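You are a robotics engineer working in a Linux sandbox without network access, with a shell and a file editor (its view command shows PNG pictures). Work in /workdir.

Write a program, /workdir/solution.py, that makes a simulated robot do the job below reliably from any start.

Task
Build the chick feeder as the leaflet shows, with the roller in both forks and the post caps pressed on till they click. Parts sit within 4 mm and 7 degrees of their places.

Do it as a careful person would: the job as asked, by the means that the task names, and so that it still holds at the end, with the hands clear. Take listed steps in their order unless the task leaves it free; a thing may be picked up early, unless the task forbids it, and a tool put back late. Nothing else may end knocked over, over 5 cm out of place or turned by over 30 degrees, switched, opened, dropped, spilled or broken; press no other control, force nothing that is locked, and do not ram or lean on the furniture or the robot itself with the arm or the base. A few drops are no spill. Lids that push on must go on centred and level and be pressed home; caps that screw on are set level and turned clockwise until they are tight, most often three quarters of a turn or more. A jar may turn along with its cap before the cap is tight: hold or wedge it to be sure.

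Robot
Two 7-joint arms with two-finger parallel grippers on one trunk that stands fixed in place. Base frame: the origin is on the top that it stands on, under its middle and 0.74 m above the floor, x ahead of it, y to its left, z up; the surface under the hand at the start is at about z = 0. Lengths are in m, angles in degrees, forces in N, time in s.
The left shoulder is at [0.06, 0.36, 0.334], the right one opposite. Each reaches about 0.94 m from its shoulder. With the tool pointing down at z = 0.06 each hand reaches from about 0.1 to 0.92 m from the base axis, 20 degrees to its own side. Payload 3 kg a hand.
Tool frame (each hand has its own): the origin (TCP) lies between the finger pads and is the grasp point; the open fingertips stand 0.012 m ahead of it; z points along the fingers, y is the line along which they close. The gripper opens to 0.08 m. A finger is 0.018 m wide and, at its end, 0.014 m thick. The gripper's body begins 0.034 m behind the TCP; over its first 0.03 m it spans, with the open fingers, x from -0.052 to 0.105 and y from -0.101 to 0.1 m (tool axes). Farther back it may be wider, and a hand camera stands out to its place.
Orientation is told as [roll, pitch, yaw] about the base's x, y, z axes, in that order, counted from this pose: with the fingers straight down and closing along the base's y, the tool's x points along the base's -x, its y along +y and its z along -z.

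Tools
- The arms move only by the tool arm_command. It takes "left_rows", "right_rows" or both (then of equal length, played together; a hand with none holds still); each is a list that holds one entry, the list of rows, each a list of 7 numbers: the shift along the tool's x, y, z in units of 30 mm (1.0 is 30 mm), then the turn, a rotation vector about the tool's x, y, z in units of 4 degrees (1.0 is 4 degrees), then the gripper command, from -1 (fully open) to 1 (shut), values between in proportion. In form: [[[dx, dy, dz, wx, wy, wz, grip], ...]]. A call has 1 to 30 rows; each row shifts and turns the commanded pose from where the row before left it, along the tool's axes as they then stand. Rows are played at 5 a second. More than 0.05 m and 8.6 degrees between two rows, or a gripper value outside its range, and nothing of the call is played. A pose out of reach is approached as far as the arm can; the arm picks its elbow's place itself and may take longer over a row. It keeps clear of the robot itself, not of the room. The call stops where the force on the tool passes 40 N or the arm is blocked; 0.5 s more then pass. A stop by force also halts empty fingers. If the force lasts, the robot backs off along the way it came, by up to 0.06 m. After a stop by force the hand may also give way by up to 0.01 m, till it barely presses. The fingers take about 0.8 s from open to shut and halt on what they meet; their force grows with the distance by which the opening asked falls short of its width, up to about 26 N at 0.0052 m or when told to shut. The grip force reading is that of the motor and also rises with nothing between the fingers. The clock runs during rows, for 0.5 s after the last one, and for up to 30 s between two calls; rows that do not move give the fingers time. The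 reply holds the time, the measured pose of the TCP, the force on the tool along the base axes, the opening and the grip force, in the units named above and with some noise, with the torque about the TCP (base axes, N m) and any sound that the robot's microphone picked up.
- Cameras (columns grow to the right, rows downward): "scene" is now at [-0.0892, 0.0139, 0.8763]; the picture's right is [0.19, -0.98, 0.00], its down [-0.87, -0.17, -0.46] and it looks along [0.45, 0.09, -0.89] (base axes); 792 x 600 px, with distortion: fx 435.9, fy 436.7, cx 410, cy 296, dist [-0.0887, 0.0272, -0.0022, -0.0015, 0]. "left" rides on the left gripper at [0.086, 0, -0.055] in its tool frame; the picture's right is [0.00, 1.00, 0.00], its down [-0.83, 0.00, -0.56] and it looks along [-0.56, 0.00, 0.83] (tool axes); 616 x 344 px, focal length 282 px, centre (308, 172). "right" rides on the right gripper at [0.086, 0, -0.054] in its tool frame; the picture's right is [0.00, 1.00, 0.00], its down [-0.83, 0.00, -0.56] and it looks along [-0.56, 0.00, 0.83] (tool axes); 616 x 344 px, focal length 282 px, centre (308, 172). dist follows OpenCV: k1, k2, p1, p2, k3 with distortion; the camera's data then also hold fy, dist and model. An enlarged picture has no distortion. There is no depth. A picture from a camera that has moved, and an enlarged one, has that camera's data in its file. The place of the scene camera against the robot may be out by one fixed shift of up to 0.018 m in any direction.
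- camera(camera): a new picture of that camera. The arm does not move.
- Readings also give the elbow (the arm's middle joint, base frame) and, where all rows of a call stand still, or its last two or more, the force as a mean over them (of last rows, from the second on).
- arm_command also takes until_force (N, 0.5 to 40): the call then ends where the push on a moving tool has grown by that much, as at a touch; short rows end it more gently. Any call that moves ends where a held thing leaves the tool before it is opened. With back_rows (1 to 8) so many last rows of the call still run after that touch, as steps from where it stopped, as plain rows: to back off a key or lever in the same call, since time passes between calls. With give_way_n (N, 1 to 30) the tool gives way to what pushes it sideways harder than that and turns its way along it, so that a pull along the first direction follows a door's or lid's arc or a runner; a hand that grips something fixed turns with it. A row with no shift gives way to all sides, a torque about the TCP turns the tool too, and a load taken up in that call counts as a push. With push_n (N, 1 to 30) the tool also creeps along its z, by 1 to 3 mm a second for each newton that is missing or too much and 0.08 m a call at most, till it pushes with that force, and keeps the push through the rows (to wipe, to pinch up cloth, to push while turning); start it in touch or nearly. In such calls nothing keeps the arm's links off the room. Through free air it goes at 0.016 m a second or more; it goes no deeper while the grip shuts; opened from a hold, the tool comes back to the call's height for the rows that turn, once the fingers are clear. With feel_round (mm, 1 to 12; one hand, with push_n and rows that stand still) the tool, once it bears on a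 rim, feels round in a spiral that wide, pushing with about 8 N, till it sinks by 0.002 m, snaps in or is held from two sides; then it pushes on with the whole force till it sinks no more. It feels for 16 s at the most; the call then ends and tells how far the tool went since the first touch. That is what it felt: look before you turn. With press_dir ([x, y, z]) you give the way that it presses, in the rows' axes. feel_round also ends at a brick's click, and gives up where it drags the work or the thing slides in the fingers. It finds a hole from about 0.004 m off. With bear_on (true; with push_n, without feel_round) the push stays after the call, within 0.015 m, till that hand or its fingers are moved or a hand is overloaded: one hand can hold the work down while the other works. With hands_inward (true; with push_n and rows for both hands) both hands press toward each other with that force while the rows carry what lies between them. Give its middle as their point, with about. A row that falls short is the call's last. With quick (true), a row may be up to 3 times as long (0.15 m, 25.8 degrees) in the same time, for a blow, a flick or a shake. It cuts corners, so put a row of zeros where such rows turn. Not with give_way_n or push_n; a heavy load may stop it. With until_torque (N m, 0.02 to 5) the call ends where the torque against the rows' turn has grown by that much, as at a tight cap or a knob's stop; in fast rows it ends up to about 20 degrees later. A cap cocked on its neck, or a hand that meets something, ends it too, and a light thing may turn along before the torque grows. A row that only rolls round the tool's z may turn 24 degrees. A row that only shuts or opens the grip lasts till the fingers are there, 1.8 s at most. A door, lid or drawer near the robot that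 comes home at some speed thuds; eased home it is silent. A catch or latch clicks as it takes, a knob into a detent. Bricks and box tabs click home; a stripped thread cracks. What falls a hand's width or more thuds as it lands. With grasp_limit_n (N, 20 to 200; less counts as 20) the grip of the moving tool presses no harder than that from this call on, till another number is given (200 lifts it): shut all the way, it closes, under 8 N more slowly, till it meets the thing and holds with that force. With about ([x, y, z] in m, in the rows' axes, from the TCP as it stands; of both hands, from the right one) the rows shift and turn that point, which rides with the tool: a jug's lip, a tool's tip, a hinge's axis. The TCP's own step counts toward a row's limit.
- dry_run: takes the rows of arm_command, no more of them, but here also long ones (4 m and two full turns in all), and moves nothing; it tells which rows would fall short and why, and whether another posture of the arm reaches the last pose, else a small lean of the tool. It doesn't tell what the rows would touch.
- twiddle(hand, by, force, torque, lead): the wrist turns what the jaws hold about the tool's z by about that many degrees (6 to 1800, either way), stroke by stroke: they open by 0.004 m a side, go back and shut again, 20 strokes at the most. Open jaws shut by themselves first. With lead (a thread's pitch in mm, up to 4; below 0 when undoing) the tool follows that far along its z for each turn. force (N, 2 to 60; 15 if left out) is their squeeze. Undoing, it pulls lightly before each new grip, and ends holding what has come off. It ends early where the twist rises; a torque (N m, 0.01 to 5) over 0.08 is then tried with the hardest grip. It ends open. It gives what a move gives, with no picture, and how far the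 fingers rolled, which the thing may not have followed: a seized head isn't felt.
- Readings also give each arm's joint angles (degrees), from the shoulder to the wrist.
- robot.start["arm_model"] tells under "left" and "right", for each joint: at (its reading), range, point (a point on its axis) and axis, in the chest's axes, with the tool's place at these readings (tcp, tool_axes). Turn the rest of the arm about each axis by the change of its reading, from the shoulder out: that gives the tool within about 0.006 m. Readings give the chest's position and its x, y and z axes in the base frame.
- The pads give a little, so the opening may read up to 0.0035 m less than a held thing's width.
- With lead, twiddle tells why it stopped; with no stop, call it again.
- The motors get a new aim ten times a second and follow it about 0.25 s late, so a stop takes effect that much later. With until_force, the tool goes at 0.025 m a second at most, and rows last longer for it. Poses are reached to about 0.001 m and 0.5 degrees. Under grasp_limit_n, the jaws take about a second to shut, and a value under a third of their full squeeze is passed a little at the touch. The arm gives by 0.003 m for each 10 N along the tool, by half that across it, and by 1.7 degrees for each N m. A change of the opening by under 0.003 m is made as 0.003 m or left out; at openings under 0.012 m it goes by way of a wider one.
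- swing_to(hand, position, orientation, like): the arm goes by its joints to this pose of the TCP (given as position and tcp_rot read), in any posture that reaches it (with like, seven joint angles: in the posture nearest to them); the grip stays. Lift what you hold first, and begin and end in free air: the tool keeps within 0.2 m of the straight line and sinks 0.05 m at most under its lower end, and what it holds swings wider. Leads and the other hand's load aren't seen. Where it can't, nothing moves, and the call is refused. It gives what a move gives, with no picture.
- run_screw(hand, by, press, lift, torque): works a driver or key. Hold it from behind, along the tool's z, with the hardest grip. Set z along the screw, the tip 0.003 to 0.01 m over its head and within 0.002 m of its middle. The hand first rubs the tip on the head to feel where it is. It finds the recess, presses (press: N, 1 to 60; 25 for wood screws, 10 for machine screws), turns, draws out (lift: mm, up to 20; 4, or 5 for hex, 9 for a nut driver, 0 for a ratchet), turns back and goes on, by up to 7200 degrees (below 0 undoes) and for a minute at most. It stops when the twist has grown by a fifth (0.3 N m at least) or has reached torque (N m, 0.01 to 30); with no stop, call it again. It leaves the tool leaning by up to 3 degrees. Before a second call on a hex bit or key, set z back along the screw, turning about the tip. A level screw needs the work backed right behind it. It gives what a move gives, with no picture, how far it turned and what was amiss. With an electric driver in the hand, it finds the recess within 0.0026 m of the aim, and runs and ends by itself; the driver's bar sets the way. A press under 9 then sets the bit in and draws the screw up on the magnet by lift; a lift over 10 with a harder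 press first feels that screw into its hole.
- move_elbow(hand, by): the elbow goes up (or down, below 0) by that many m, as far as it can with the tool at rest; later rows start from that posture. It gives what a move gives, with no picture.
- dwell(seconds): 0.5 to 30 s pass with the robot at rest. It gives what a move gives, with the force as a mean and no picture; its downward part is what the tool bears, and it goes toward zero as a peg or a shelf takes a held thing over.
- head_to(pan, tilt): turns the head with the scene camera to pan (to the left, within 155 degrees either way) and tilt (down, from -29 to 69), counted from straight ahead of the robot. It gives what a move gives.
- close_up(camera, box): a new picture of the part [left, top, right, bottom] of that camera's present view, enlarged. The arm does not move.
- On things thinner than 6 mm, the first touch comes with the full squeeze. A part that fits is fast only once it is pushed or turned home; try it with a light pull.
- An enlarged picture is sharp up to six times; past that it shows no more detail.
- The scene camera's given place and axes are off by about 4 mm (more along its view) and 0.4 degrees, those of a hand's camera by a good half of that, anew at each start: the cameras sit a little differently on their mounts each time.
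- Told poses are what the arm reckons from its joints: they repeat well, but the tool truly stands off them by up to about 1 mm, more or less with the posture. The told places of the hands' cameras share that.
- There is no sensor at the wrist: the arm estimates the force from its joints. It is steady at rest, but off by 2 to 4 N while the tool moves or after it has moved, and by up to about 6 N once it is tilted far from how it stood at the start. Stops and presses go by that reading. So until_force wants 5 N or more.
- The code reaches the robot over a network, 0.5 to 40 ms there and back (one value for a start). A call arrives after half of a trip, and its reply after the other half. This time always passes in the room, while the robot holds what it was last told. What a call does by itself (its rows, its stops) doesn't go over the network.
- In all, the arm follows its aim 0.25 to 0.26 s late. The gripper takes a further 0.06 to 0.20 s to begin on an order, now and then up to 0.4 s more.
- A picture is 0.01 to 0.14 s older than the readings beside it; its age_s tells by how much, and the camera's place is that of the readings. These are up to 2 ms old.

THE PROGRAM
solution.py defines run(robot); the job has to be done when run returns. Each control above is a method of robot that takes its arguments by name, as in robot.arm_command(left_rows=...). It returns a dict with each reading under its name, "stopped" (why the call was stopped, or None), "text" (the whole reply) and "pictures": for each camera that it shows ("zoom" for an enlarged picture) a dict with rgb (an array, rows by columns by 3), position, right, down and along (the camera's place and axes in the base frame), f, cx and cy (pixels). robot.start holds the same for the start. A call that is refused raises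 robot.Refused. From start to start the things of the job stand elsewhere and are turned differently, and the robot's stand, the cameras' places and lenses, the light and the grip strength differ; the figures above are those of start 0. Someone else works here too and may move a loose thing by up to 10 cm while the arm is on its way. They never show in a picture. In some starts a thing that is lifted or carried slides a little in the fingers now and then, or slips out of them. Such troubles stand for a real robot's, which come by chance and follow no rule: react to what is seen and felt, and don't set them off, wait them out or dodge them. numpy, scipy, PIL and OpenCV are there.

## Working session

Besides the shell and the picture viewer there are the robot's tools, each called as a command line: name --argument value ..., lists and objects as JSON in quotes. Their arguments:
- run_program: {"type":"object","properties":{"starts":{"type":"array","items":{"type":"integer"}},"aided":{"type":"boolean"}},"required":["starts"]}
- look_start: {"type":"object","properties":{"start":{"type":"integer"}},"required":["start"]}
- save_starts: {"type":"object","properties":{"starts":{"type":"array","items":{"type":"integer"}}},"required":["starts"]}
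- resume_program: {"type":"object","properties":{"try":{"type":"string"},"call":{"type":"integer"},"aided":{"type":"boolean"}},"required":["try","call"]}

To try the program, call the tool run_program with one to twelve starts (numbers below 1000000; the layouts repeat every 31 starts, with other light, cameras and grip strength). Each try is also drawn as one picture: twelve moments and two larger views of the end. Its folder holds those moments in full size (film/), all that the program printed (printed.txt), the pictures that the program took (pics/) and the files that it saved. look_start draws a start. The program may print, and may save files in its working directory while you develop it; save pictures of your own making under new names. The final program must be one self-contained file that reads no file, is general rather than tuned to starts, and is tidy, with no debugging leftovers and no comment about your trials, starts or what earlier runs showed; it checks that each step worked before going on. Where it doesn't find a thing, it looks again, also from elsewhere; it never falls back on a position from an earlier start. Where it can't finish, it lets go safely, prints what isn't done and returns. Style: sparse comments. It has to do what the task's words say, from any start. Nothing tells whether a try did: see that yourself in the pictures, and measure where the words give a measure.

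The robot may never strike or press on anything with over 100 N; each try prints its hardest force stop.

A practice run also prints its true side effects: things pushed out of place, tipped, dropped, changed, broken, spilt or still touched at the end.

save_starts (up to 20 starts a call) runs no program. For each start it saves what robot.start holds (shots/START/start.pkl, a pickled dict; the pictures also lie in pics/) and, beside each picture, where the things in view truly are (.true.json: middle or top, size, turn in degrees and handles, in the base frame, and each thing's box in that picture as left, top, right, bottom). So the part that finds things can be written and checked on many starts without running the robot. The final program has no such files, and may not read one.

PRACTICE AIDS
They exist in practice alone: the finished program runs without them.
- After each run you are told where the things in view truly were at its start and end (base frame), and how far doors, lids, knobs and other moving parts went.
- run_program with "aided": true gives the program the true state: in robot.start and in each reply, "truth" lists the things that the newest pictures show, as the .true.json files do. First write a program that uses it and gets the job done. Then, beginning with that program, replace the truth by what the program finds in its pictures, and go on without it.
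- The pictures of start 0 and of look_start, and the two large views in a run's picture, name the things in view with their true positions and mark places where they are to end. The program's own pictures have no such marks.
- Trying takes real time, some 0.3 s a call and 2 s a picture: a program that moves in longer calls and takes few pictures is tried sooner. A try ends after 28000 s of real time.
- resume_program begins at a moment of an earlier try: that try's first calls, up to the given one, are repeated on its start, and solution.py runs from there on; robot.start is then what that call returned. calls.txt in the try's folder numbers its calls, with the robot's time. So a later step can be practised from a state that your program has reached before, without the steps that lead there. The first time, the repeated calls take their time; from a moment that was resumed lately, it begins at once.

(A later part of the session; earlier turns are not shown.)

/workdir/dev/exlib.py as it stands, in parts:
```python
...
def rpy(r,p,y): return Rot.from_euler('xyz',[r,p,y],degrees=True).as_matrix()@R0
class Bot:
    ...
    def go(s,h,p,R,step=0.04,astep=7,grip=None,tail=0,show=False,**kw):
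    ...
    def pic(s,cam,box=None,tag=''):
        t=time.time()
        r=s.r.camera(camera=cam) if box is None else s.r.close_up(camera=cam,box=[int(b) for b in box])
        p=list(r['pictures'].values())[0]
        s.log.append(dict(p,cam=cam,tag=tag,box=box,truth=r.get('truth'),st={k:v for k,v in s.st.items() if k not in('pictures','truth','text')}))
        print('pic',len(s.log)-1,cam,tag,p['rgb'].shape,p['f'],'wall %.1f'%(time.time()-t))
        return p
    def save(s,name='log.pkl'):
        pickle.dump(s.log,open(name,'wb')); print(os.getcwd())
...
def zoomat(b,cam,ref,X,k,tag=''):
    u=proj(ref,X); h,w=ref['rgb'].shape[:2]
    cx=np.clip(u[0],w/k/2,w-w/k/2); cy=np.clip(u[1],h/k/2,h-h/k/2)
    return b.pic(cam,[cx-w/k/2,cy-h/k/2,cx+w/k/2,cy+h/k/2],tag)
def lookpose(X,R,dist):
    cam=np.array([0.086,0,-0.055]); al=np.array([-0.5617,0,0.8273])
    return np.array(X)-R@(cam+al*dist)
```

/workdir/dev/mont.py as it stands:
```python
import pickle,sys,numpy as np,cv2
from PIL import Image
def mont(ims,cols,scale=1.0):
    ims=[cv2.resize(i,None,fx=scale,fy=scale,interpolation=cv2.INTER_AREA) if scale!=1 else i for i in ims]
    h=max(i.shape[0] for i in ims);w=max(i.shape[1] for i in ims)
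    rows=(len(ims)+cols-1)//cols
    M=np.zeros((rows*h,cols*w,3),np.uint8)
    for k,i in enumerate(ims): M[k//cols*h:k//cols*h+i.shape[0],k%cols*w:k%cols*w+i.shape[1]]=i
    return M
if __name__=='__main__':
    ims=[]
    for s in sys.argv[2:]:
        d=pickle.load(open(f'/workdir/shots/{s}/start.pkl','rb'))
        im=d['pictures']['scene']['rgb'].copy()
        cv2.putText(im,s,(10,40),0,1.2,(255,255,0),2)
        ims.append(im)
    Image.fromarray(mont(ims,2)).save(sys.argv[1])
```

```bash
cd /workdir; head -c 5000 runs/005_start0/printed.txt; cat > dev/ml.py <<'E'
import sys,numpy as np,pickle,cv2
from PIL import Image
from mont import mont
log=pickle.load(open(sys.argv[1],'rb')); cols=int(sys.argv[2]); sc=float(sys.argv[3])
ims=[]
for k in sys.argv[4:]:
    im=log[int(k)]['rgb'].copy(); cv2.putText(im,k+' '+log[int(k)].get('tag',''),(5,20),0,0.6,(255,255,0),1); ims.append(im)
M=mont(ims,cols)
if sc!=1: M=cv2.resize(M,None,fx=sc,fy=sc,interpolation=cv2.INTER_CUBIC if sc>1 else cv2.INTER_AREA)
Image.fromarray(M).save('/workdir/dev/m.png')
E
python3 dev/ml.py runs/005_start0/log.pkl 2 1 0 1 4 5 16 17 18 19
```

```text
time_s: 1.2
left_position: [0.3997, 0.16, 0.2997]
left_tcp_rot: [0.0, -0.2, 0.1]
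left_wrist_force: [1.5, 1.6, 1.8]
left_ft_torque: [0.15, 0.22, 0.19]
left_gripper_width: 0.08
left_grasp_force: 0.0
left_joint angles: [20.5, -25.1, 9.8, 149.2, 4.9, 55.6, 26.6]
left_elbow: [-0.0021, 0.368, 0.6552]
right_position: [0.4957, -0.3262, 0.2936]
right_tcp_rot: [0.0, 0.0, 0.0]
right_wrist_force: [0.2, 0.2, 0.0]
right_ft_torque: [-0.04, 0.03, -0.02]
right_gripper_width: 0.08
right_grasp_force: 0.1
right_joint angles: [0.5, -16.3, 3.8, 142.4, 1.3, 53.9, 3.3]
right_elbow: [0.05, -0.3549, 0.6599]
left joints allow a turn about the tool's z of: [290.0, -130.0]
chest position: [0.0001, -0.0001, 0.3338]
chest axes: [[1.0, 0.0, 0.0], [0.0, 1.0, 0.0], [0.0, 0.0, 1.0]]
head pan, tilt: [11.1, 62.8] dict_keys(['stopped', 'text', 'time_s', 'left_position', 'left_tcp_rot', 'left_wrist_force', 'left_ft_torque', 'left_gripper_width', 'left_grasp_force', 'left_joint angles', 'left_elbow', 'right_position', 'right_tcp_rot', 'right_wrist_force', 'right_ft_torque', 'right_gripper_width', 'right_grasp_force', 'right_joint angles', 'right_elbow', "left joints allow a turn about the tool's z of", 'chest position', 'chest axes', 'head pan, tilt', 'truth', 'pictures'])
left t=1.2 wall 0.5 at [0.3997 0.16   0.2997] [0.0, -0.2, 0.1] err [-0.3  0.  -0.3] [ 0.  -0.2  0.1] F [1.5, 1.6, 1.8] w 0.08 0.0 []
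left t=1.9 wall 0.3 at [0.4001 0.1599 0.3   ] [0.0, 0.0, 0.0] err [ 0.1 -0.1  0. ] [0. 0. 0.] F [1.5, 1.6, 1.8] w 0.08 0.1 []
left t=2.6 wall 0.3 at [0.4002 0.1599 0.3   ] [0.0, 0.0, 0.0] err [ 0.2 -0.1  0. ] [0. 0. 0.] F [1.4, 1.6, 1.8] w 0.08 0.1 []
{'stopped': None, 'text': 'left hand would fall short: row 2, 3 (row 2: joint 2, 4 at its end (1 is at the shoulder); short by 0.089 m and 0.0 degrees; no clear posture reaches the last pose from here; it does with the tool turned by [14.0, 5.0, 0.0] degrees about the base axes)', 'left hand would fall short': 'row 2, 3 (row 2: joint 2, 4 at its end (1 is at the shoulder); short by 0.089 m and 0.0 degrees; no clear posture reaches the last pose from here; it does with the tool turned by [14.0, 5.0, 0.0] degrees about the base axes)', 'truth': [{'name': 'feed trough', 'centre': [0.217, 0.078, 0.02], 'size': [0.24, 0.056, 0.04], 'yaw': 73.0, 'tilt': 0, 'foot_top_z': [0.0, 0.04]}, {'name': 'wire hoop', 'centre': [0.415, -0.15, 0.052], 'size': [0.005, 0.089, 0.096], 'yaw': -90.0, 'tilt': 3, 'foot_top_z': [0.004, 0.1]}, {'name': 'wire hoop', 'centre': [0.415, -0.194, 0.052], 'size': [0.005, 0.089, 0.096], 'yaw': -90.0, 'tilt': 3, 'foot_top_z': [0.004, 0.1]}, {'name': 'wire hoop', 'centre': [0.415, -0.238, 0.052], 'size': [0.005, 0.089, 0.096], 'yaw': -90.0, 'tilt': 3, 'foot_top_z': [0.004, 0.1]}, {'name': 'wire hoop', 'centre': [0.415, -0.282, 0.052], 'size': [0.005, 0.089, 0.096], 'yaw': -90.0, 'tilt': 3, 'foot_top_z': [0.004, 0.1]}, {'name': 'wire hoop', 'centre': [0.415, -0.326, 0.052], 'size': [0.005, 0.089, 0.096], 'yaw': -90.0, 'tilt': 3, 'foot_top_z': [0.004, 0.1]}, {'name': 'trough divider', 'centre': [0.28, -0.15, 0.033], 'size': [0.005, 0.05, 0.058], 'yaw': -90.0, 'tilt': 0, 'foot_top_z': [0.004, 0.062]}, {'name': 'forked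 post', 'centre': [0.375, 0.48, 0.076], 'size': [0.026, 0.026, 0.145], 'yaw': -90.0, 'tilt': 0, 'foot_top_z': [0.003, 0.148]}, {'name': 'trough divider', 'centre': [0.28, -0.2, 0.033], 'size': [0.005, 0.05, 0.058], 'yaw': -90.0, 'tilt': 0, 'foot_top_z': [0.004, 0.062]}, {'name': 'forked post', 'centre': [0.375, 0.405, 0.076], 'size': [0.026, 0.026, 0.145], 'yaw': -90.0, 'tilt': 0, 'foot_top_z': [0.003, 0.148]}, {'name': 'guard roller', 'centre': [0.34, 0.335, 0.017], 'size': [0.306, 0.026, 0.026], 'yaw': 0.0, 'tilt': 0, 'foot_top_z': [0.004, 0.03]}, {'name': 'post cap', 'centre': [0.511, -0.026, 0.009], 'size': [0.034, 0.034, 0.018], 'yaw': -123.0, 'tilt': 0, 'foot_top_z': [0.0, 0.018]}, {'name': 'post cap', 'centre': [0.275, -0.345, 0.009], 'size': [0.034, 0.034, 0.018], 'yaw': -86.0, 'tilt': 0, 'foot_top_z': [0.0, 0.018]}, {'name': 'feeder base', 'centre': [0.385, 0.09, 0.019], 'size': [0.34, 0.12, 0.038], 'yaw': -90.0, 'tilt': 0, 'foot_top_z': [0.0, 0.038]}, {'name': 'leaflet', 'centre': [0.667, 0.109, 0.133], 'size': [0.42, 0.193, 0.265], 'yaw': -85.0, 'tilt': 0, 'foot_top_z': [0.0, 0.265]}], 'pictures': {}}
{'stopped': None, 'text': 'every row is in reach', 'every row is in reach': '', 'truth': [{'name': 'feed trough', 'centre': [0.217, 0.078, 0.02], 'size': [0.24, 0.056, 0.04], 'yaw': 73.0, 'tilt': 0, 'foot_top_z': [0.0, 0.04]}, {'name': 'wire hoop', 'centre': [0.415, -0.15, 0.052], 'size': [0.005, 0.089, 0.096], 'yaw': -90.0, 'tilt': 3, 'foot_top_z': [0.004, 0.1]}, {'name': 'wire hoop', 'centre': [0.415, -0.194, 0.052], 'size': [0.005, 0.089, 0.096], 'yaw': -90.0, 'tilt': 3, 'foot_top_z': [0.004, 0.1]}, {'name': 'wire hoop', 'centre': [0.415, -0.238, 0.052], 'size': [0.005, 0.089, 0.096], 'yaw': -90.0, 'tilt': 3, 'foot_top_z': [0.004, 0.1]}, {'name': 'wire hoop',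 'centre'
```

View /workdir/dev/m.png

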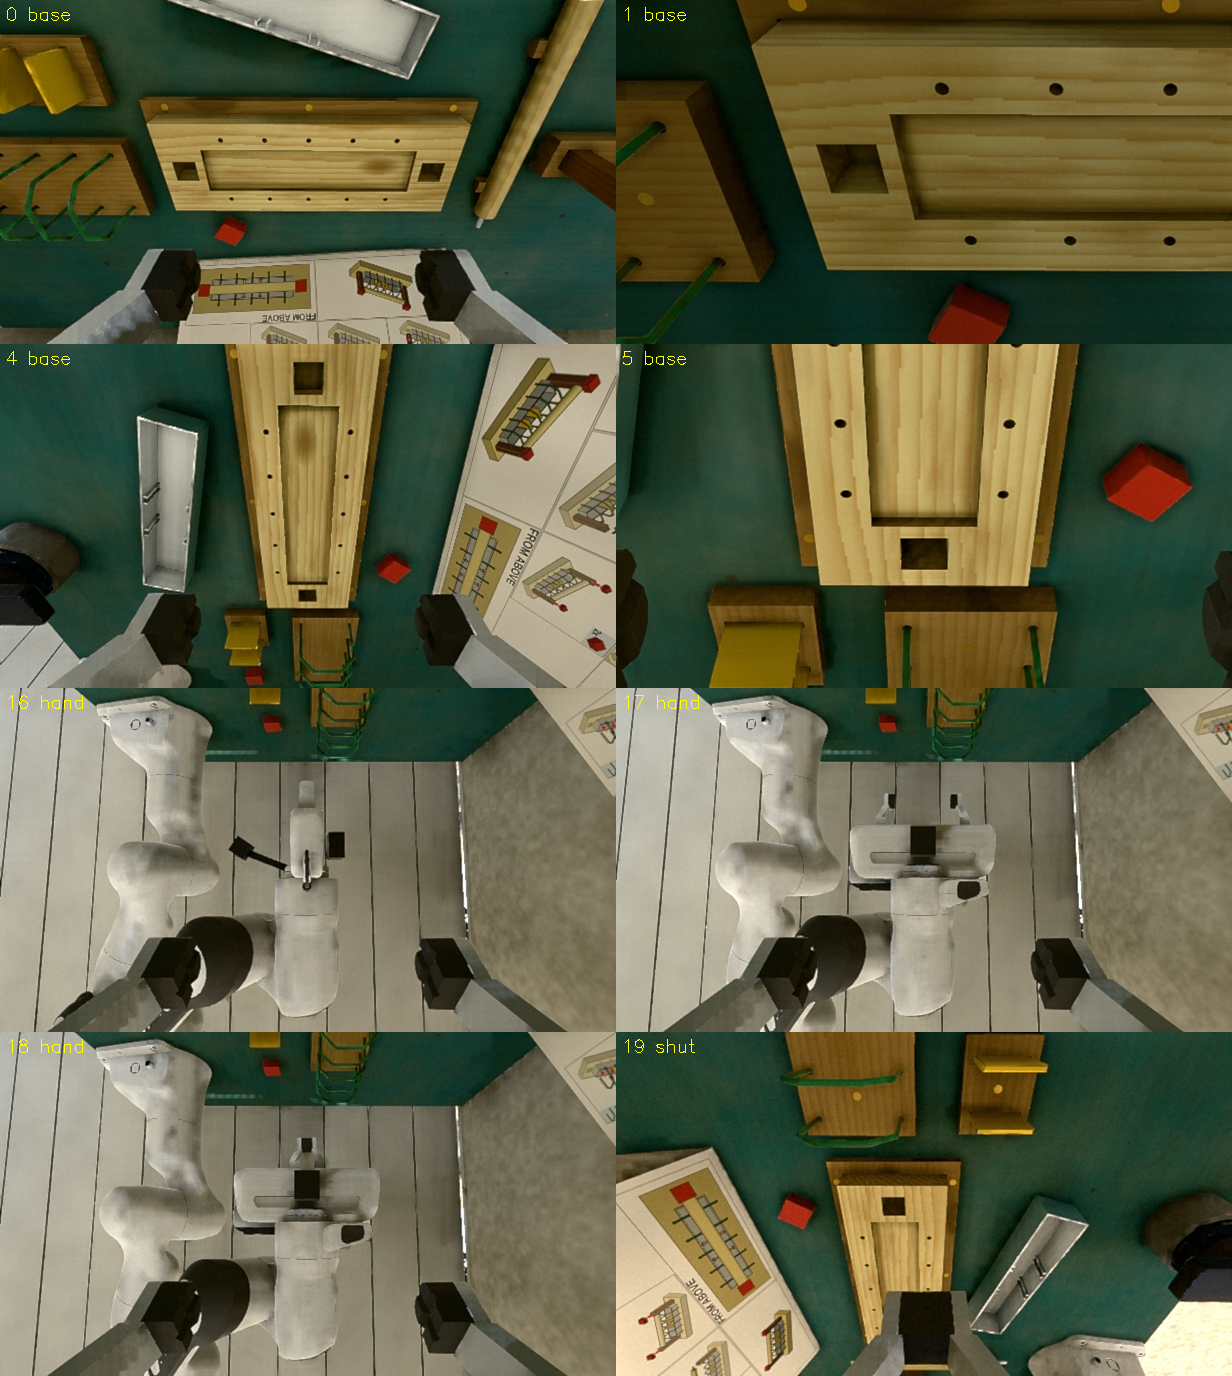

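```bash
cd /workdir; cat dev/exlib.py > solution.py; cat >> solution.py <<'E'
def run(robot):
    b=Bot(robot)
    B=np.array([0.385,0.09,0.038])
    def view(h,X,R,dist,tag,zs):
        p=lookpose(X,R,dist)
        b.go(h,p,R); b.go(h,p,R,tail=1)
        ref=b.pic(h,tag=tag)
        for d,k in zs: zoomat(b,h,ref,np.array(X)+d,k,tag)
    b.go('right',[0.4,-0.45,0.35],rpy(0,0,0))
    z3=[([0,dy,0],2.6) for dy in (-0.11,0,0.11)]
    view('left',B,rpy(0,15,0),0.33,'base',z3)
    view('left',B,rpy(0,15,-90),0.33,'base',z3)
    view('left',B,rpy(0,-25,-90),0.42,'base',z3)
    view('left',B,rpy(0,20,70),0.33,'base',z3)
    T=[0.217,0.078,0.03]
    view('left',T,rpy(0,20,-17),0.28,'trough',[([0,0,0],6),([0.025,0.08,0],3),([-0.025,-0.08,0],3)])
    view('left',T,rpy(0,20,-107),0.28,'trough',[([0,0,0],4),([0.025,0.08,0],3),([-0.025,-0.08,0],3)])
    P=[0.375,0.405,0.09]
    view('left',P,rpy(0,-15,0),0.3,'post',[([0,0,0.045],6),([0,0,0],2)])
    view('left',P,rpy(0,-15,80),0.3,'post',[([0,0,0.045],6),([0,0,0],2)])
    view('left',[0.34,0.335,0.017],rpy(0,20,80),0.3,'roller',[([0.13,0,0],5),([-0.13,0,0],5)])
    b.go('left',[0.4,0.45,0.35],rpy(0,0,0))
    view('right',B,rpy(0,15,0),0.33,'base',z3)
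    view('right',B,rpy(0,15,90),0.33,'base',z3)
    view('right',B,rpy(0,-25,90),0.42,'base',z3)
    view('right',B,rpy(0,20,150),0.33,'base',z3)
    H=[0.415,-0.326,0.06]
    view('right',H,rpy(0,-25,90),0.28,'hoop',[([0,0,0],2.5),([0,0,0.03],5)])
    view('right',H,rpy(0,-10,45),0.28,'hoop',[([0,0,0],2.5)])
    view('right',H,rpy(0,0,0),0.28,'hoop',[([0,0,0],2.5)])
    D=[0.28,-0.2,0.04]
    view('right',D,rpy(0,0,10),0.25,'div',[([0,0,0],3.5)])
    view('right',D,rpy(0,-15,100),0.25,'div',[([0,0,0],3.5)])
    view('right',[0.05,0,0.1],rpy(0,-25,130),0.42,'mast',[])
    view('right',[0.06,-0.36,0.1],rpy(0,-10,190),0.42,'foot',[])
    view('right',[0.65,0.1,0.13],rpy(0,-30,80),0.55,'leaflet',[])
    b.go('right',[0.4,-0.45,0.35],rpy(0,0,0))
    ref=b.pic('scene')
    for X in ([0.385,0,0.03],[0.385,0.18,0.03],[0.217,0.078,0.03]): zoomat(b,'scene',ref,X,6,'base')
    b.save()
E
```

```text
(no output)
```

run_program --starts '[0]'

```text
start 0: the program ran to its end; ended at 86 s after 112 calls; force stops 0; side effects: none; picture: runs/006_start0/film.png
truly, at the start (base frame, m): feed trough middle [0.217, 0.078, 0.02], turned 73.0 degrees; wire hoop middle [0.415, -0.15, 0.052], turned -90.0 degrees; wire hoop middle [0.415, -0.194, 0.052], turned -90.0 degrees; wire hoop middle [0.415, -0.238, 0.052], turned -90.0 degrees; wire hoop middle [0.415, -0.282, 0.052], turned -90.0 degrees; wire hoop middle [0.415, -0.326, 0.052], turned -90.0 degrees; trough divider middle [0.28, -0.15, 0.033], turned -90.0 degrees; forked post middle [0.375, 0.48, 0.076], turned -90.0 degrees; trough divider middle [0.28, -0.2, 0.033], turned -90.0 degrees; forked post middle [0.375, 0.405, 0.076], turned -90.0 degrees; guard roller middle [0.34, 0.335, 0.017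], turned 0.0 degrees; post cap middle [0.511, -0.026, 0.009], turned -123.0 degrees; post cap middle [0.275, -0.345, 0.009], turned -86.0 degrees; leaflet middle [0.667, 0.109, 0.133], turned -85.0 degrees; feeder base middle [0.385, 0.09, 0.019], turned -90.0 degrees
truly, at the end (base frame, m): feed trough middle [0.217, 0.078, 0.02], turned 73.0 degrees; wire hoop middle [0.415, -0.15, 0.052], turned -90.0 degrees; wire hoop middle [0.415, -0.194, 0.052], turned -90.0 degrees; wire hoop middle [0.415, -0.238, 0.052], turned -90.0 degrees; wire hoop middle [0.415, -0.282, 0.052], turned -90.0 degrees; wire hoop middle [0.415, -0.326, 0.052], turned -90.0 degrees; trough divider middle [0.28, -0.15, 0.033], turned -90.0 degrees; forked post middle [0.375, 0.48, 0.076], turned -90.0 degrees; trough divider middle [0.28, -0.2, 0.033], turned -90.0 degrees; forked post middle [0.375, 0.405, 0.076], turned -90.0 degrees; guard roller middle [0.34, 0.335, 0.017], turned 0.0 degrees; post cap middle [0.511, -0.026, 0.009], turned -123.0 degrees; post cap middle [0.275, -0.345, 0.009], turned -86.0 degrees
432 -0.326   0.2365] [-0.3, -0.4, 0.1] err [-0.5  0.  -0.1] [-0.3 -0.4  0.1] F [0.6, -0.7, -1.1] w 0.08 0.0 []
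right t=66.8 wall 0.7 at [ 0.3433 -0.3262  0.2361] [0.1, 0.2, 0.1] err [-0.4 -0.2 -0.5] [0.1 0.2 0.1] F [0.4, -0.9, -1.1] w 0.08 0.0 []
pic 54 right hoop (344, 616, 3) 281.9 wall 0.3
pic 55 right hoop (344, 616, 3) 705.8 wall 0.3
right t=68.2 wall 0.7 at [ 0.2756 -0.2558  0.21  ] [0.0, 0.1, 6.1] err [ 49.2 -46.3  18.2] [-0.01  0.1  -3.9 ] F [0.0, -2.7, -1.2] w 0.08 0.0 []
right t=69.0 wall 0.3 at [ 0.2734 -0.2523  0.2096] [0.0, 0.2, 6.1] err [ 47.  -42.8  17.8] [-0.03  0.2  -3.9 ] F [-0.1, -2.0, -0.9] w 0.08 0.0 []
pic 56 right div (344, 616, 3) 281.9 wall 0.4
pic 57 right div (344, 616, 3) 986.5 wall 0.3
right t=69.7 wall 0.4 at [ 0.2752 -0.2528  0.2089] [0.0, 0.2, 9.6] err [-20.8  37.7  36.3] [-13.8    9.74 -89.82] F [1.4, -2.1, -1.5] w 0.08 0.0 []
right t=70.4 wall 0.4 at [ 0.2774 -0.2537  0.2076] [0.5, 0.2, 12.6] err [-18.6  36.8  35. ] [-13.65   9.76 -86.78] F [0.3, -1.1, -1.2] w 0.08 0.1 []
pic 58 right div (344, 616, 3) 281.9 wall 0.3
pic 59 right div (344, 616, 3) 986.5 wall 0.3
right t=71.3 wall 0.4 at [ 0.2754 -0.2496  0.2147] [1.8, -0.8, 19.3] err [ 58.6 -50.8 -87. ] [ -26.76    9.49 -108.4 ] F [-0.9, -0.4, -1.0] w 0.08 0.0 []
right t=72.3 wall 0.9 at [ 0.2726 -0.2439  0.223 ] [4.0, -2.3, 29.1] err [ 55.8 -45.1 -78.7] [-24.57   9.06 -98.44] F [0.6, -0.9, -1.9] w 0.08 0.1 []
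pic 60 right mast (344, 616, 3) 281.9 wall 0.4
right t=77.4 wall 2.5 at [ 0.2557 -0.3254  0.3628] [0.2, -10.2, -169.8] err [0.3 0.1 0.8] [-0.23  0.16  0.24] F [-0.3, -2.0, -0.7] w 0.08 0.0 []
right t=78.3 wall 0.8 at [ 0.2548 -0.3256  0.3619] [0.2, -10.2, -170.1] err [-0.6 -0.1 -0.1] [-0.23  0.16 -0.06] F [-0.3, -2.0, -0.7] w 0.08 0.1 []
pic 61 right foot (344, 616, 3) 281.9 wall 1.3
right t=82.0 wall 1.8 at [ 0.582  -0.2883  0.3667] [0.3, -30.6, 79.5] err [ 0.3 -1.2  1.7] [ 0.64  0.15 -0.35] F [-2.3, -1.1, -1.0] w 0.08 0.1 []
right t=83.0 wall 0.4 at [ 0.5818 -0.2869  0.3643] [-0.3, -29.6, 80.4] err [ 0.1  0.2 -0.7] [-0.44 -0.19  0.25] F [-3.0, -1.0, -2.0] w 0.08 0.0 []
pic 62 right leaflet (344, 616, 3) 281.9 wall 0.7
right t=86.1 wall 1.3 at [ 0.4002 -0.4496  0.3486] [-0.1, -0.3, -0.2] err [ 0.2  0.4 -1.4] [-0.1 -0.3 -0.2] F [0.1, -1.7, 0.2] w 0.08 0.1 []
pic 63 scene  (600, 792, 3) 435.9 wall 0.9
pic 64 scene base (600, 792, 3) 2597.1 wall 0.7
pic 65 scene base (600, 792, 3) 2604.1 wall 0.7
pic 66 scene base (600, 792, 3) 2595.3 wall 0.7
/workdir/runs/006_start0
```

```bash
cd /workdir; grep -v '^pic' runs/006_start0/printed.txt | cut -c1-140 | awk 'NR%2==0' | head -16; python3 - <<'E'
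import pickle
L=pickle.load(open('runs/006_start0/log.pkl','rb'))
print([(i,l['tag']) for i,l in enumerate(L)])
for i in (54,56,58,60): print(L[i]['st']['right_joint angles'],L[i]['st']['right_elbow'])
E
python3 dev/ml.py runs/006_start0/log.pkl 2 1.2 17 18 25 28 31 50 51 53
```

```text
left t=3.2 wall 0.7 at [0.3452 0.0902 0.2741] [0.1, 14.9, 0.2] err [-0.2  0.2 -0.2] [ 0.1  -0.1   0.17] F [1.8, 1.4, 0.5] w 0.08 0.1 []
left t=7.3 wall 1.2 at [0.385  0.1286 0.2742] [-0.3, 15.1, -90.5] err [ 0.  -1.  -0.1] [ 0.1   0.29 -0.42] F [1.0, 1.6, 0.1] w 0.08 0.0 []
left t=10.0 wall 0.7 at [0.3852 0.3503 0.2394] [0.3, -25.2, -90.4] err [ 0.2  0.8 -0.3] [-0.2  -0.27 -0.27] F [2.0, 0.6, 0.4] w 0.08 0.1 []
left t=16.3 wall 2.1 at [0.378  0.0715 0.276 ] [0.3, 19.9, 69.9] err [-0.6 -0.8 -0.8] [ 0.19  0.23 -0.2 ] F [0.4, 1.0, 0.5] w 0.08 0.0 []
left t=20.4 wall 1.4 at [0.2109 0.0795 0.2192] [-0.1, 19.4, -16.9] err [ 0.2 -0.4 -1.2] [-0.26 -0.55  0.13] F [1.0, 1.7, -0.4] w 0.08 0.1 []
left t=24.5 wall 1.4 at [0.2191 0.0842 0.221 ] [-0.2, 20.0, -107.3] err [ 0.2 -0.1  0.6] [ 0.06  0.18 -0.23] F [0.8, 0.9, 0.9] w 0.08 0.1 []
left t=27.8 wall 1.2 at [0.2301 0.2163 0.2344] [8.6, 6.0, -61.7] err [ -15.2 -188.7  -20.9] [ 19.03  14.23 -60.18] F [1.3, 1.1, 0.6] w 0.08 
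left t=33.3 wall 1.8 at [0.3522 0.2767 0.2563] [-0.2, -15.0, 79.9] err [-0.3 -0.6  1. ] [-0.03 -0.19 -0.15] F [2.1, 2.8, 0.0] w 0.08 0.0 []
left t=36.0 wall 0.7 at [0.3386 0.3235 0.2265] [-0.1, 20.0, 79.9] err [ 0.6 -0.2 -0.3] [-0.02 -0.09 -0.07] F [1.7, 0.7, 0.1] w 0.08 0.1 []
left t=39.9 wall 1.1 at [0.4001 0.4492 0.3504] [0.2, 0.3, -0.1] err [ 0.1 -0.8  0.4] [ 0.2  0.3 -0.1] F [2.0, 1.2, -0.1] w 0.08 0.0 []
right t=44.2 wall 0.5 at [0.3453 0.0904 0.2741] [0.0, 14.9, 0.0] err [-0.1  0.4 -0.2] [ 0.  -0.1  0. ] F [-0.2, -1.8, -0.1] w 0.08 0.1 []
right t=48.3 wall 0.8 at [0.3856 0.0508 0.2746] [0.0, 15.2, 89.9] err [0.6 0.4 0.3] [-0.2  0.  -0.1] F [-0.2, -0.8, -0.7] w 0.08 0.0 []
right t=51.0 wall 0.4 at [ 0.3855 -0.1695  0.2397] [0.2, -24.7, 89.7] err [ 0.5 -0.  -0. ] [-0.3   0.18 -0.22] F [-1.7, -0.4, -0.9] w 0.08 0
right t=54.7 wall 0.7 at [0.4009 0.0812 0.2765] [-0.2, 20.0, 150.2] err [-0.4  0.6 -0.3] [ 0.16 -0.09  0.27] F [-0.8, -0.6, -0.2] w 0.08 0.2
right t=60.5 wall 0.9 at [ 0.4148 -0.4663  0.1907] [0.0, -25.1, 89.9] err [-0.2 -1.   0.7] [ 0.1 -0.  -0.1] F [-0.7, 0.7, -1.7] w 0.08 0.0 [
right t=63.7 wall 0.4 at [ 0.3442 -0.3967  0.2217] [0.2, -10.0, 44.9] err [0.5 0.6 0.1] [ 0.14  0.14 -0.07] F [-1.3, -1.3, -0.4] w 0.08 0.1 
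[(0, 'base'), (1, 'base'), (2, 'base'), (3, 'base'), (4, 'base'), (5, 'base'), (6, 'base'), (7, 'base'), (8, 'base'), (9, 'base'), (10, 'base'), (11, 'base'), (12, 'base'), (13, 'base'), (14, 'base'), (15, 'base'), (16, 'trough'), (17, 'trough'), (18, 'trough'), (19, 'trough'), (20, 'trough'), (21, 'trough'), (22, 'trough'), (23, 'trough'), (24, 'post'), (25, 'post'), (26, 'post'), (27, 'post'), (28, 'post'), (29, 'post'), (30, 'roller'), (31, 'roller'), (32, 'roller'), (33, 'base'), (34, 'base'), (35, 'base'), (36, 'base'), (37, 'base'), (38, 'base'), (39, 'base'), (40, 'base'), (41, 'base'), (42, 'base'), (43, 'base'), (44, 'base'), (45, 'base'), (46, 'base'), (47, 'base'), (48, 'base'), (49, 'hoop'), (50, 'hoop'), (51, 'hoop'), (52, 'hoop'), (53, 'hoop'), (54, 'hoop'), (55, 'hoop'), (56, 'div'), (57, 'div'), (58, 'div'), (59, 'div'), (60, 'mast'), (61, 'foot'), (62, 'leaflet'), (63, ''), (64, 'base'), (65, 'base'), (66, 'base')]
[-41.2, -62.2, 53.4, 167.8, 49.1, 70.0, -30.9] [-0.089, -0.141, 0.5248]
[-29.7, -98.9, 68.6, 174.0, 69.5, 101.2, -30.0] [-0.1772, -0.136, 0.315]
[-31.3, -98.6, 69.1, 173.6, 70.5, 101.3, -37.8] [-0.1711, -0.1289, 0.3159]
[-31.2, -98.7, 63.9, 173.8, 69.2, 103.2, -53.8] [-0.173, -0.1319, 0.322]
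```

View /workdir/dev/m.png

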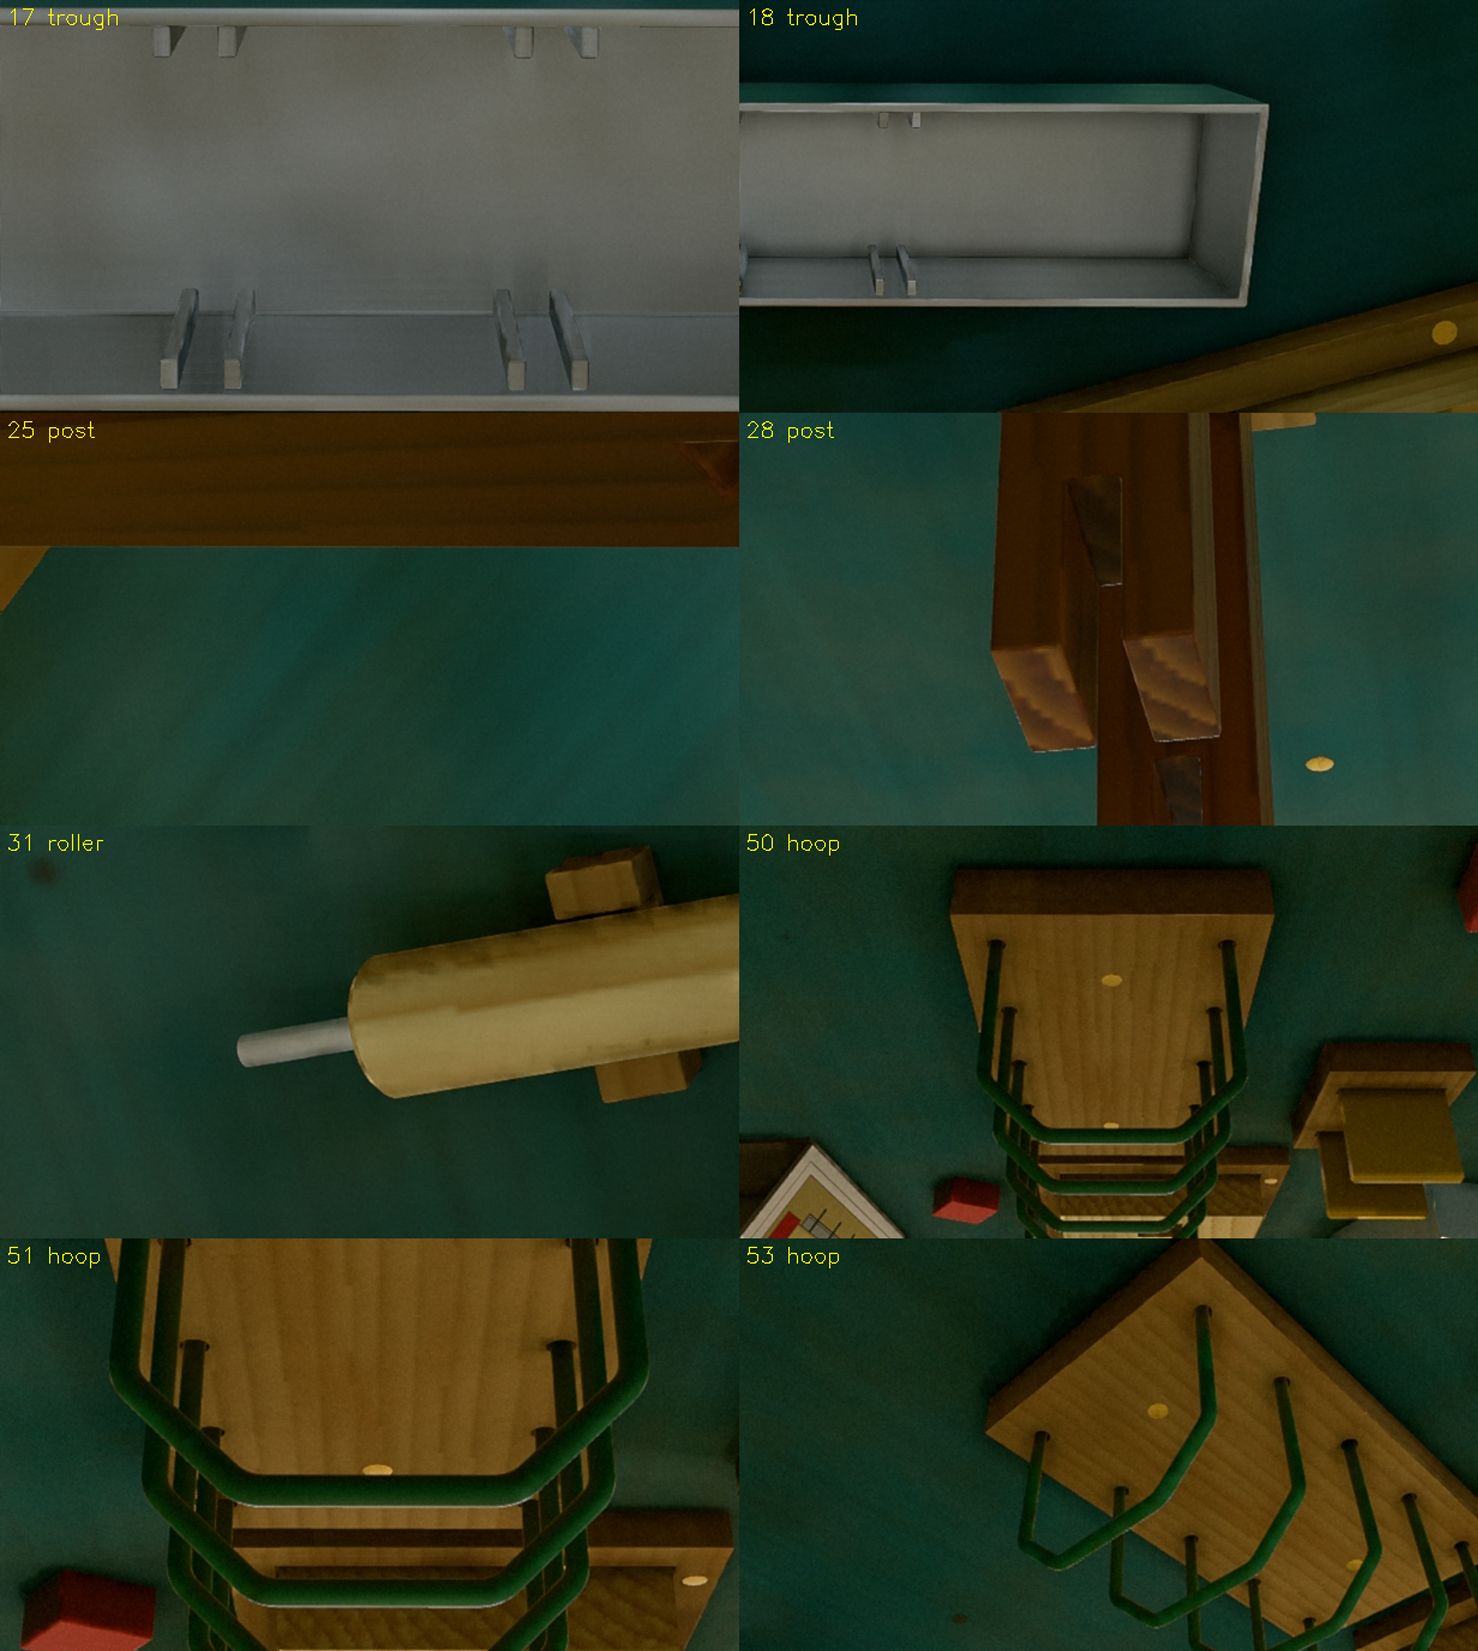

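```bash
cd /workdir; python3 dev/ml.py runs/006_start0/log.pkl 2 1.2 61 62 20 12 57 27; python3 - <<'E'
import pickle,numpy as np
np.set_printoptions(precision=4,suppress=True,linewidth=160)
for s in range(0,40,3):
    d=pickle.load(open(f'shots/{s}/start.pkl','rb'))
    p=d['pictures']
    print(s,d['chest position'],d['chest axes'][2],[(p[c]['f'],p[c]['cx'],p[c]['cy'],p[c].get('fy'),p[c].get('dist'),p[c]['rgb'].shape) for c in ('scene',)],[(p[c]['f'],p[c]['cx'],p[c]['cy'],'dist' in p[c]) for c in ('left','right')],(p['left']['position']-d['left_position']),p['left']['along'],p['right']['position']-d['right_position'],d['arm_model']['left']['point'][0])
E
```

```text
0 [0.0001, -0.0001, 0.3338] [0.0, 0.0, 1.0] [(435.9, 410.0, 296.0, 436.7, array([-0.0887,  0.0272, -0.0022, -0.0015,  0.    ]), (600, 792, 3))] [(281.9, 308.0, 172.0, False), (281.9, 308.0, 172.0, False)] [-0.0851  0.0003  0.0541] [ 0.5617  0.0003 -0.8273] [-0.085  -0.0009  0.0549] [0.06, 0.36, 0.0]
3 [-0.0001, -0.0, 0.3341] [0.0, 0.0, 1.0] [(350.2, 410.0, 296.0, 350.8, array([-0.0887,  0.0272, -0.0022, -0.0015,  0.    ]), (600, 792, 3))] [(281.9, 308.0, 172.0, False), (281.9, 308.0, 172.0, False)] [-0.0856 -0.001   0.0544] [ 0.5615 -0.0012 -0.8275] [-0.0864  0.0001  0.055 ] [0.06, 0.36, 0.0]
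6 [0.0001, -0.0, 0.3339] [0.0, 0.0, 1.0] [(351.7, 410.0, 296.0, 352.3, array([-0.0887,  0.0272, -0.0022, -0.0015,  0.    ]), (600, 792, 3))] [(281.9, 308.0, 172.0, False), (281.9, 308.0, 172.0, False)] [-0.0851 -0.0005  0.0542] [ 0.5622  0.0001 -0.827 ] [-0.086  -0.0004  0.0548] [0.06, 0.36, 0.0]
9 [0.0001, 0.0, 0.334] [0.0, 0.0, 1.0] [(365.9, 410.0, 296.0, 366.6, array([-0.0887,  0.0272, -0.0022, -0.0015,  0.    ]), (600, 792, 3))] [(281.9, 308.0, 172.0, False), (281.9, 308.0, 172.0, False)] [-0.0863  0.      0.0546] [ 0.5618  0.0008 -0.8273] [-0.0853  0.0007  0.055 ] [0.06, 0.36, 0.0]
12 [0.0001, -0.0, 0.3339] [0.0, 0.0, 1.0] [(401.3, 410.0, 296.0, 402.0, array([-0.0887,  0.0272, -0.0022, -0.0015,  0.    ]), (600, 792, 3))] [(281.9, 308.0, 172.0, False), (281.9, 308.0, 172.0, False)] [-0.0848  0.      0.054 ] [ 0.5626  0.0002 -0.8267] [-0.0858 -0.0005  0.0546] [0.06, 0.36, 0.0]
15 [0.0001, -0.0001, 0.334] [0.0, 0.0, 1.0] [(394.5, 410.0, 296.0, 395.2, array([-0.0887,  0.0272, -0.0022, -0.0015,  0.    ]), (600, 792, 3))] [(281.9, 308.0, 172.0, False), (281.9, 308.0, 172.0, False)] [-0.0852  0.0007  0.0544] [ 0.5611  0.0013 -0.8277] [-0.085  -0.0004  0.0551] [0.06, 0.36, 0.0]
18 [0.0001, 0.0, 0.3341] [0.0, 0.0, 1.0] [(422.9, 410.0, 296.0, 423.7, array([-0.0887,  0.0272, -0.0022, -0.0015,  0.    ]), (600, 792, 3))] [(281.9, 308.0, 172.0, False), (281.9, 308.0, 172.0, False)] [-0.0863 -0.0006  0.0542] [ 0.5612  0.0008 -0.8277] [-0.0858  0.0005  0.0548] [0.06, 0.36, 0.0]
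21 [-0.0001, 0.0001, 0.334] [0.0, 0.0, 1.0] [(416.8, 410.0, 296.0, 417.6, array([-0.0887,  0.0272, -0.0022, -0.0015,  0.    ]), (600, 792, 3))] [(281.9, 308.0, 172.0, False), (281.9, 308.0, 172.0, False)] [-0.0854 -0.0006  0.0544] [ 0.5626  0.0005 -0.8268] [-0.0861  0.      0.0549] [0.06, 0.36, 0.0]
24 [0.0002, 0.0001, 0.334] [0.0, 0.0, 1.0] [(345.2, 410.0, 296.0, 345.8, array([-0.0887,  0.0272, -0.0022, -0.0015,  0.    ]), (600, 792, 3))] [(281.9, 308.0, 172.0, False), (281.9, 308.0, 172.0, False)] [-0.0862  0.0001  0.0544] [ 0.5631 -0.0004 -0.8264] [-0.0854  0.0003  0.0548] [0.06, 0.36, 0.0]
27 [-0.0001, -0.0001, 0.3342] [0.0, 0.0, 1.0] [(455.9, 410.0, 296.0, 456.7, array([-0.0887,  0.0272, -0.0022, -0.0015,  0.    ]), (600, 792, 3))] [(281.9, 308.0, 172.0, False), (281.9, 308.0, 172.0, False)] [-0.0863  0.0005  0.0544] [ 0.562  -0.0003 -0.8272] [-0.0848  0.0006  0.0549] [0.06, 0.36, 0.0]
30 [-0.0002, 0.0001, 0.3342] [0.0, 0.0, 1.0] [(400.8, 410.0, 296.0, 401.6, array([-0.0887,  0.0272, -0.0022, -0.0015,  0.    ]), (600, 792, 3))] [(281.9, 308.0, 172.0, False), (281.9, 308.0, 172.0, False)] [-0.085   0.0002  0.0547] [ 0.5627 -0.0003 -0.8267] [-0.0856 -0.0008  0.055 ] [0.06, 0.36, 0.0]
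33 [0.0001, -0.0, 0.334] [0.0, 0.0, 1.0] [(359.3, 410.0, 296.0, 359.9, array([-0.0887,  0.0272, -0.0022, -0.0015,  0.    ]), (600, 792, 3))] [(281.9, 308.0, 172.0, False), (281.9, 308.0, 172.0, False)] [-0.0853 -0.0009  0.0542] [ 0.5617  0.0009 -0.8273] [-0.0862 -0.0003  0.0549] [0.06, 0.36, 0.0]
36 [-0.0001, -0.0, 0.3341] [0.0, 0.0, 1.0] [(453.5, 410.0, 296.0, 454.4, array([-0.0887,  0.0272, -0.0022, -0.0015,  0.    ]), (600, 792, 3))] [(281.9, 308.0, 172.0, False), (281.9, 308.0, 172.0, False)] [-0.0851 -0.0002  0.0542] [ 0.5636  0.0006 -0.826 ] [-0.086  -0.0005  0.0547] [0.06, 0.36, 0.0]
39 [-0.0, -0.0, 0.334] [0.0, 0.0, 1.0] [(446.4, 410.0, 296.0, 447.3, array([-0.0887,  0.0272, -0.0022, -0.0015,  0.    ]), (600, 792, 3))] [(281.9, 308.0, 172.0, False), (281.9, 308.0, 172.0, False)] [-0.0854 -0.001   0.0541] [ 0.5612  0.0009 -0.8278] [-0.0863 -0.0001  0.0545] [0.06, 0.36, 0.0]
```

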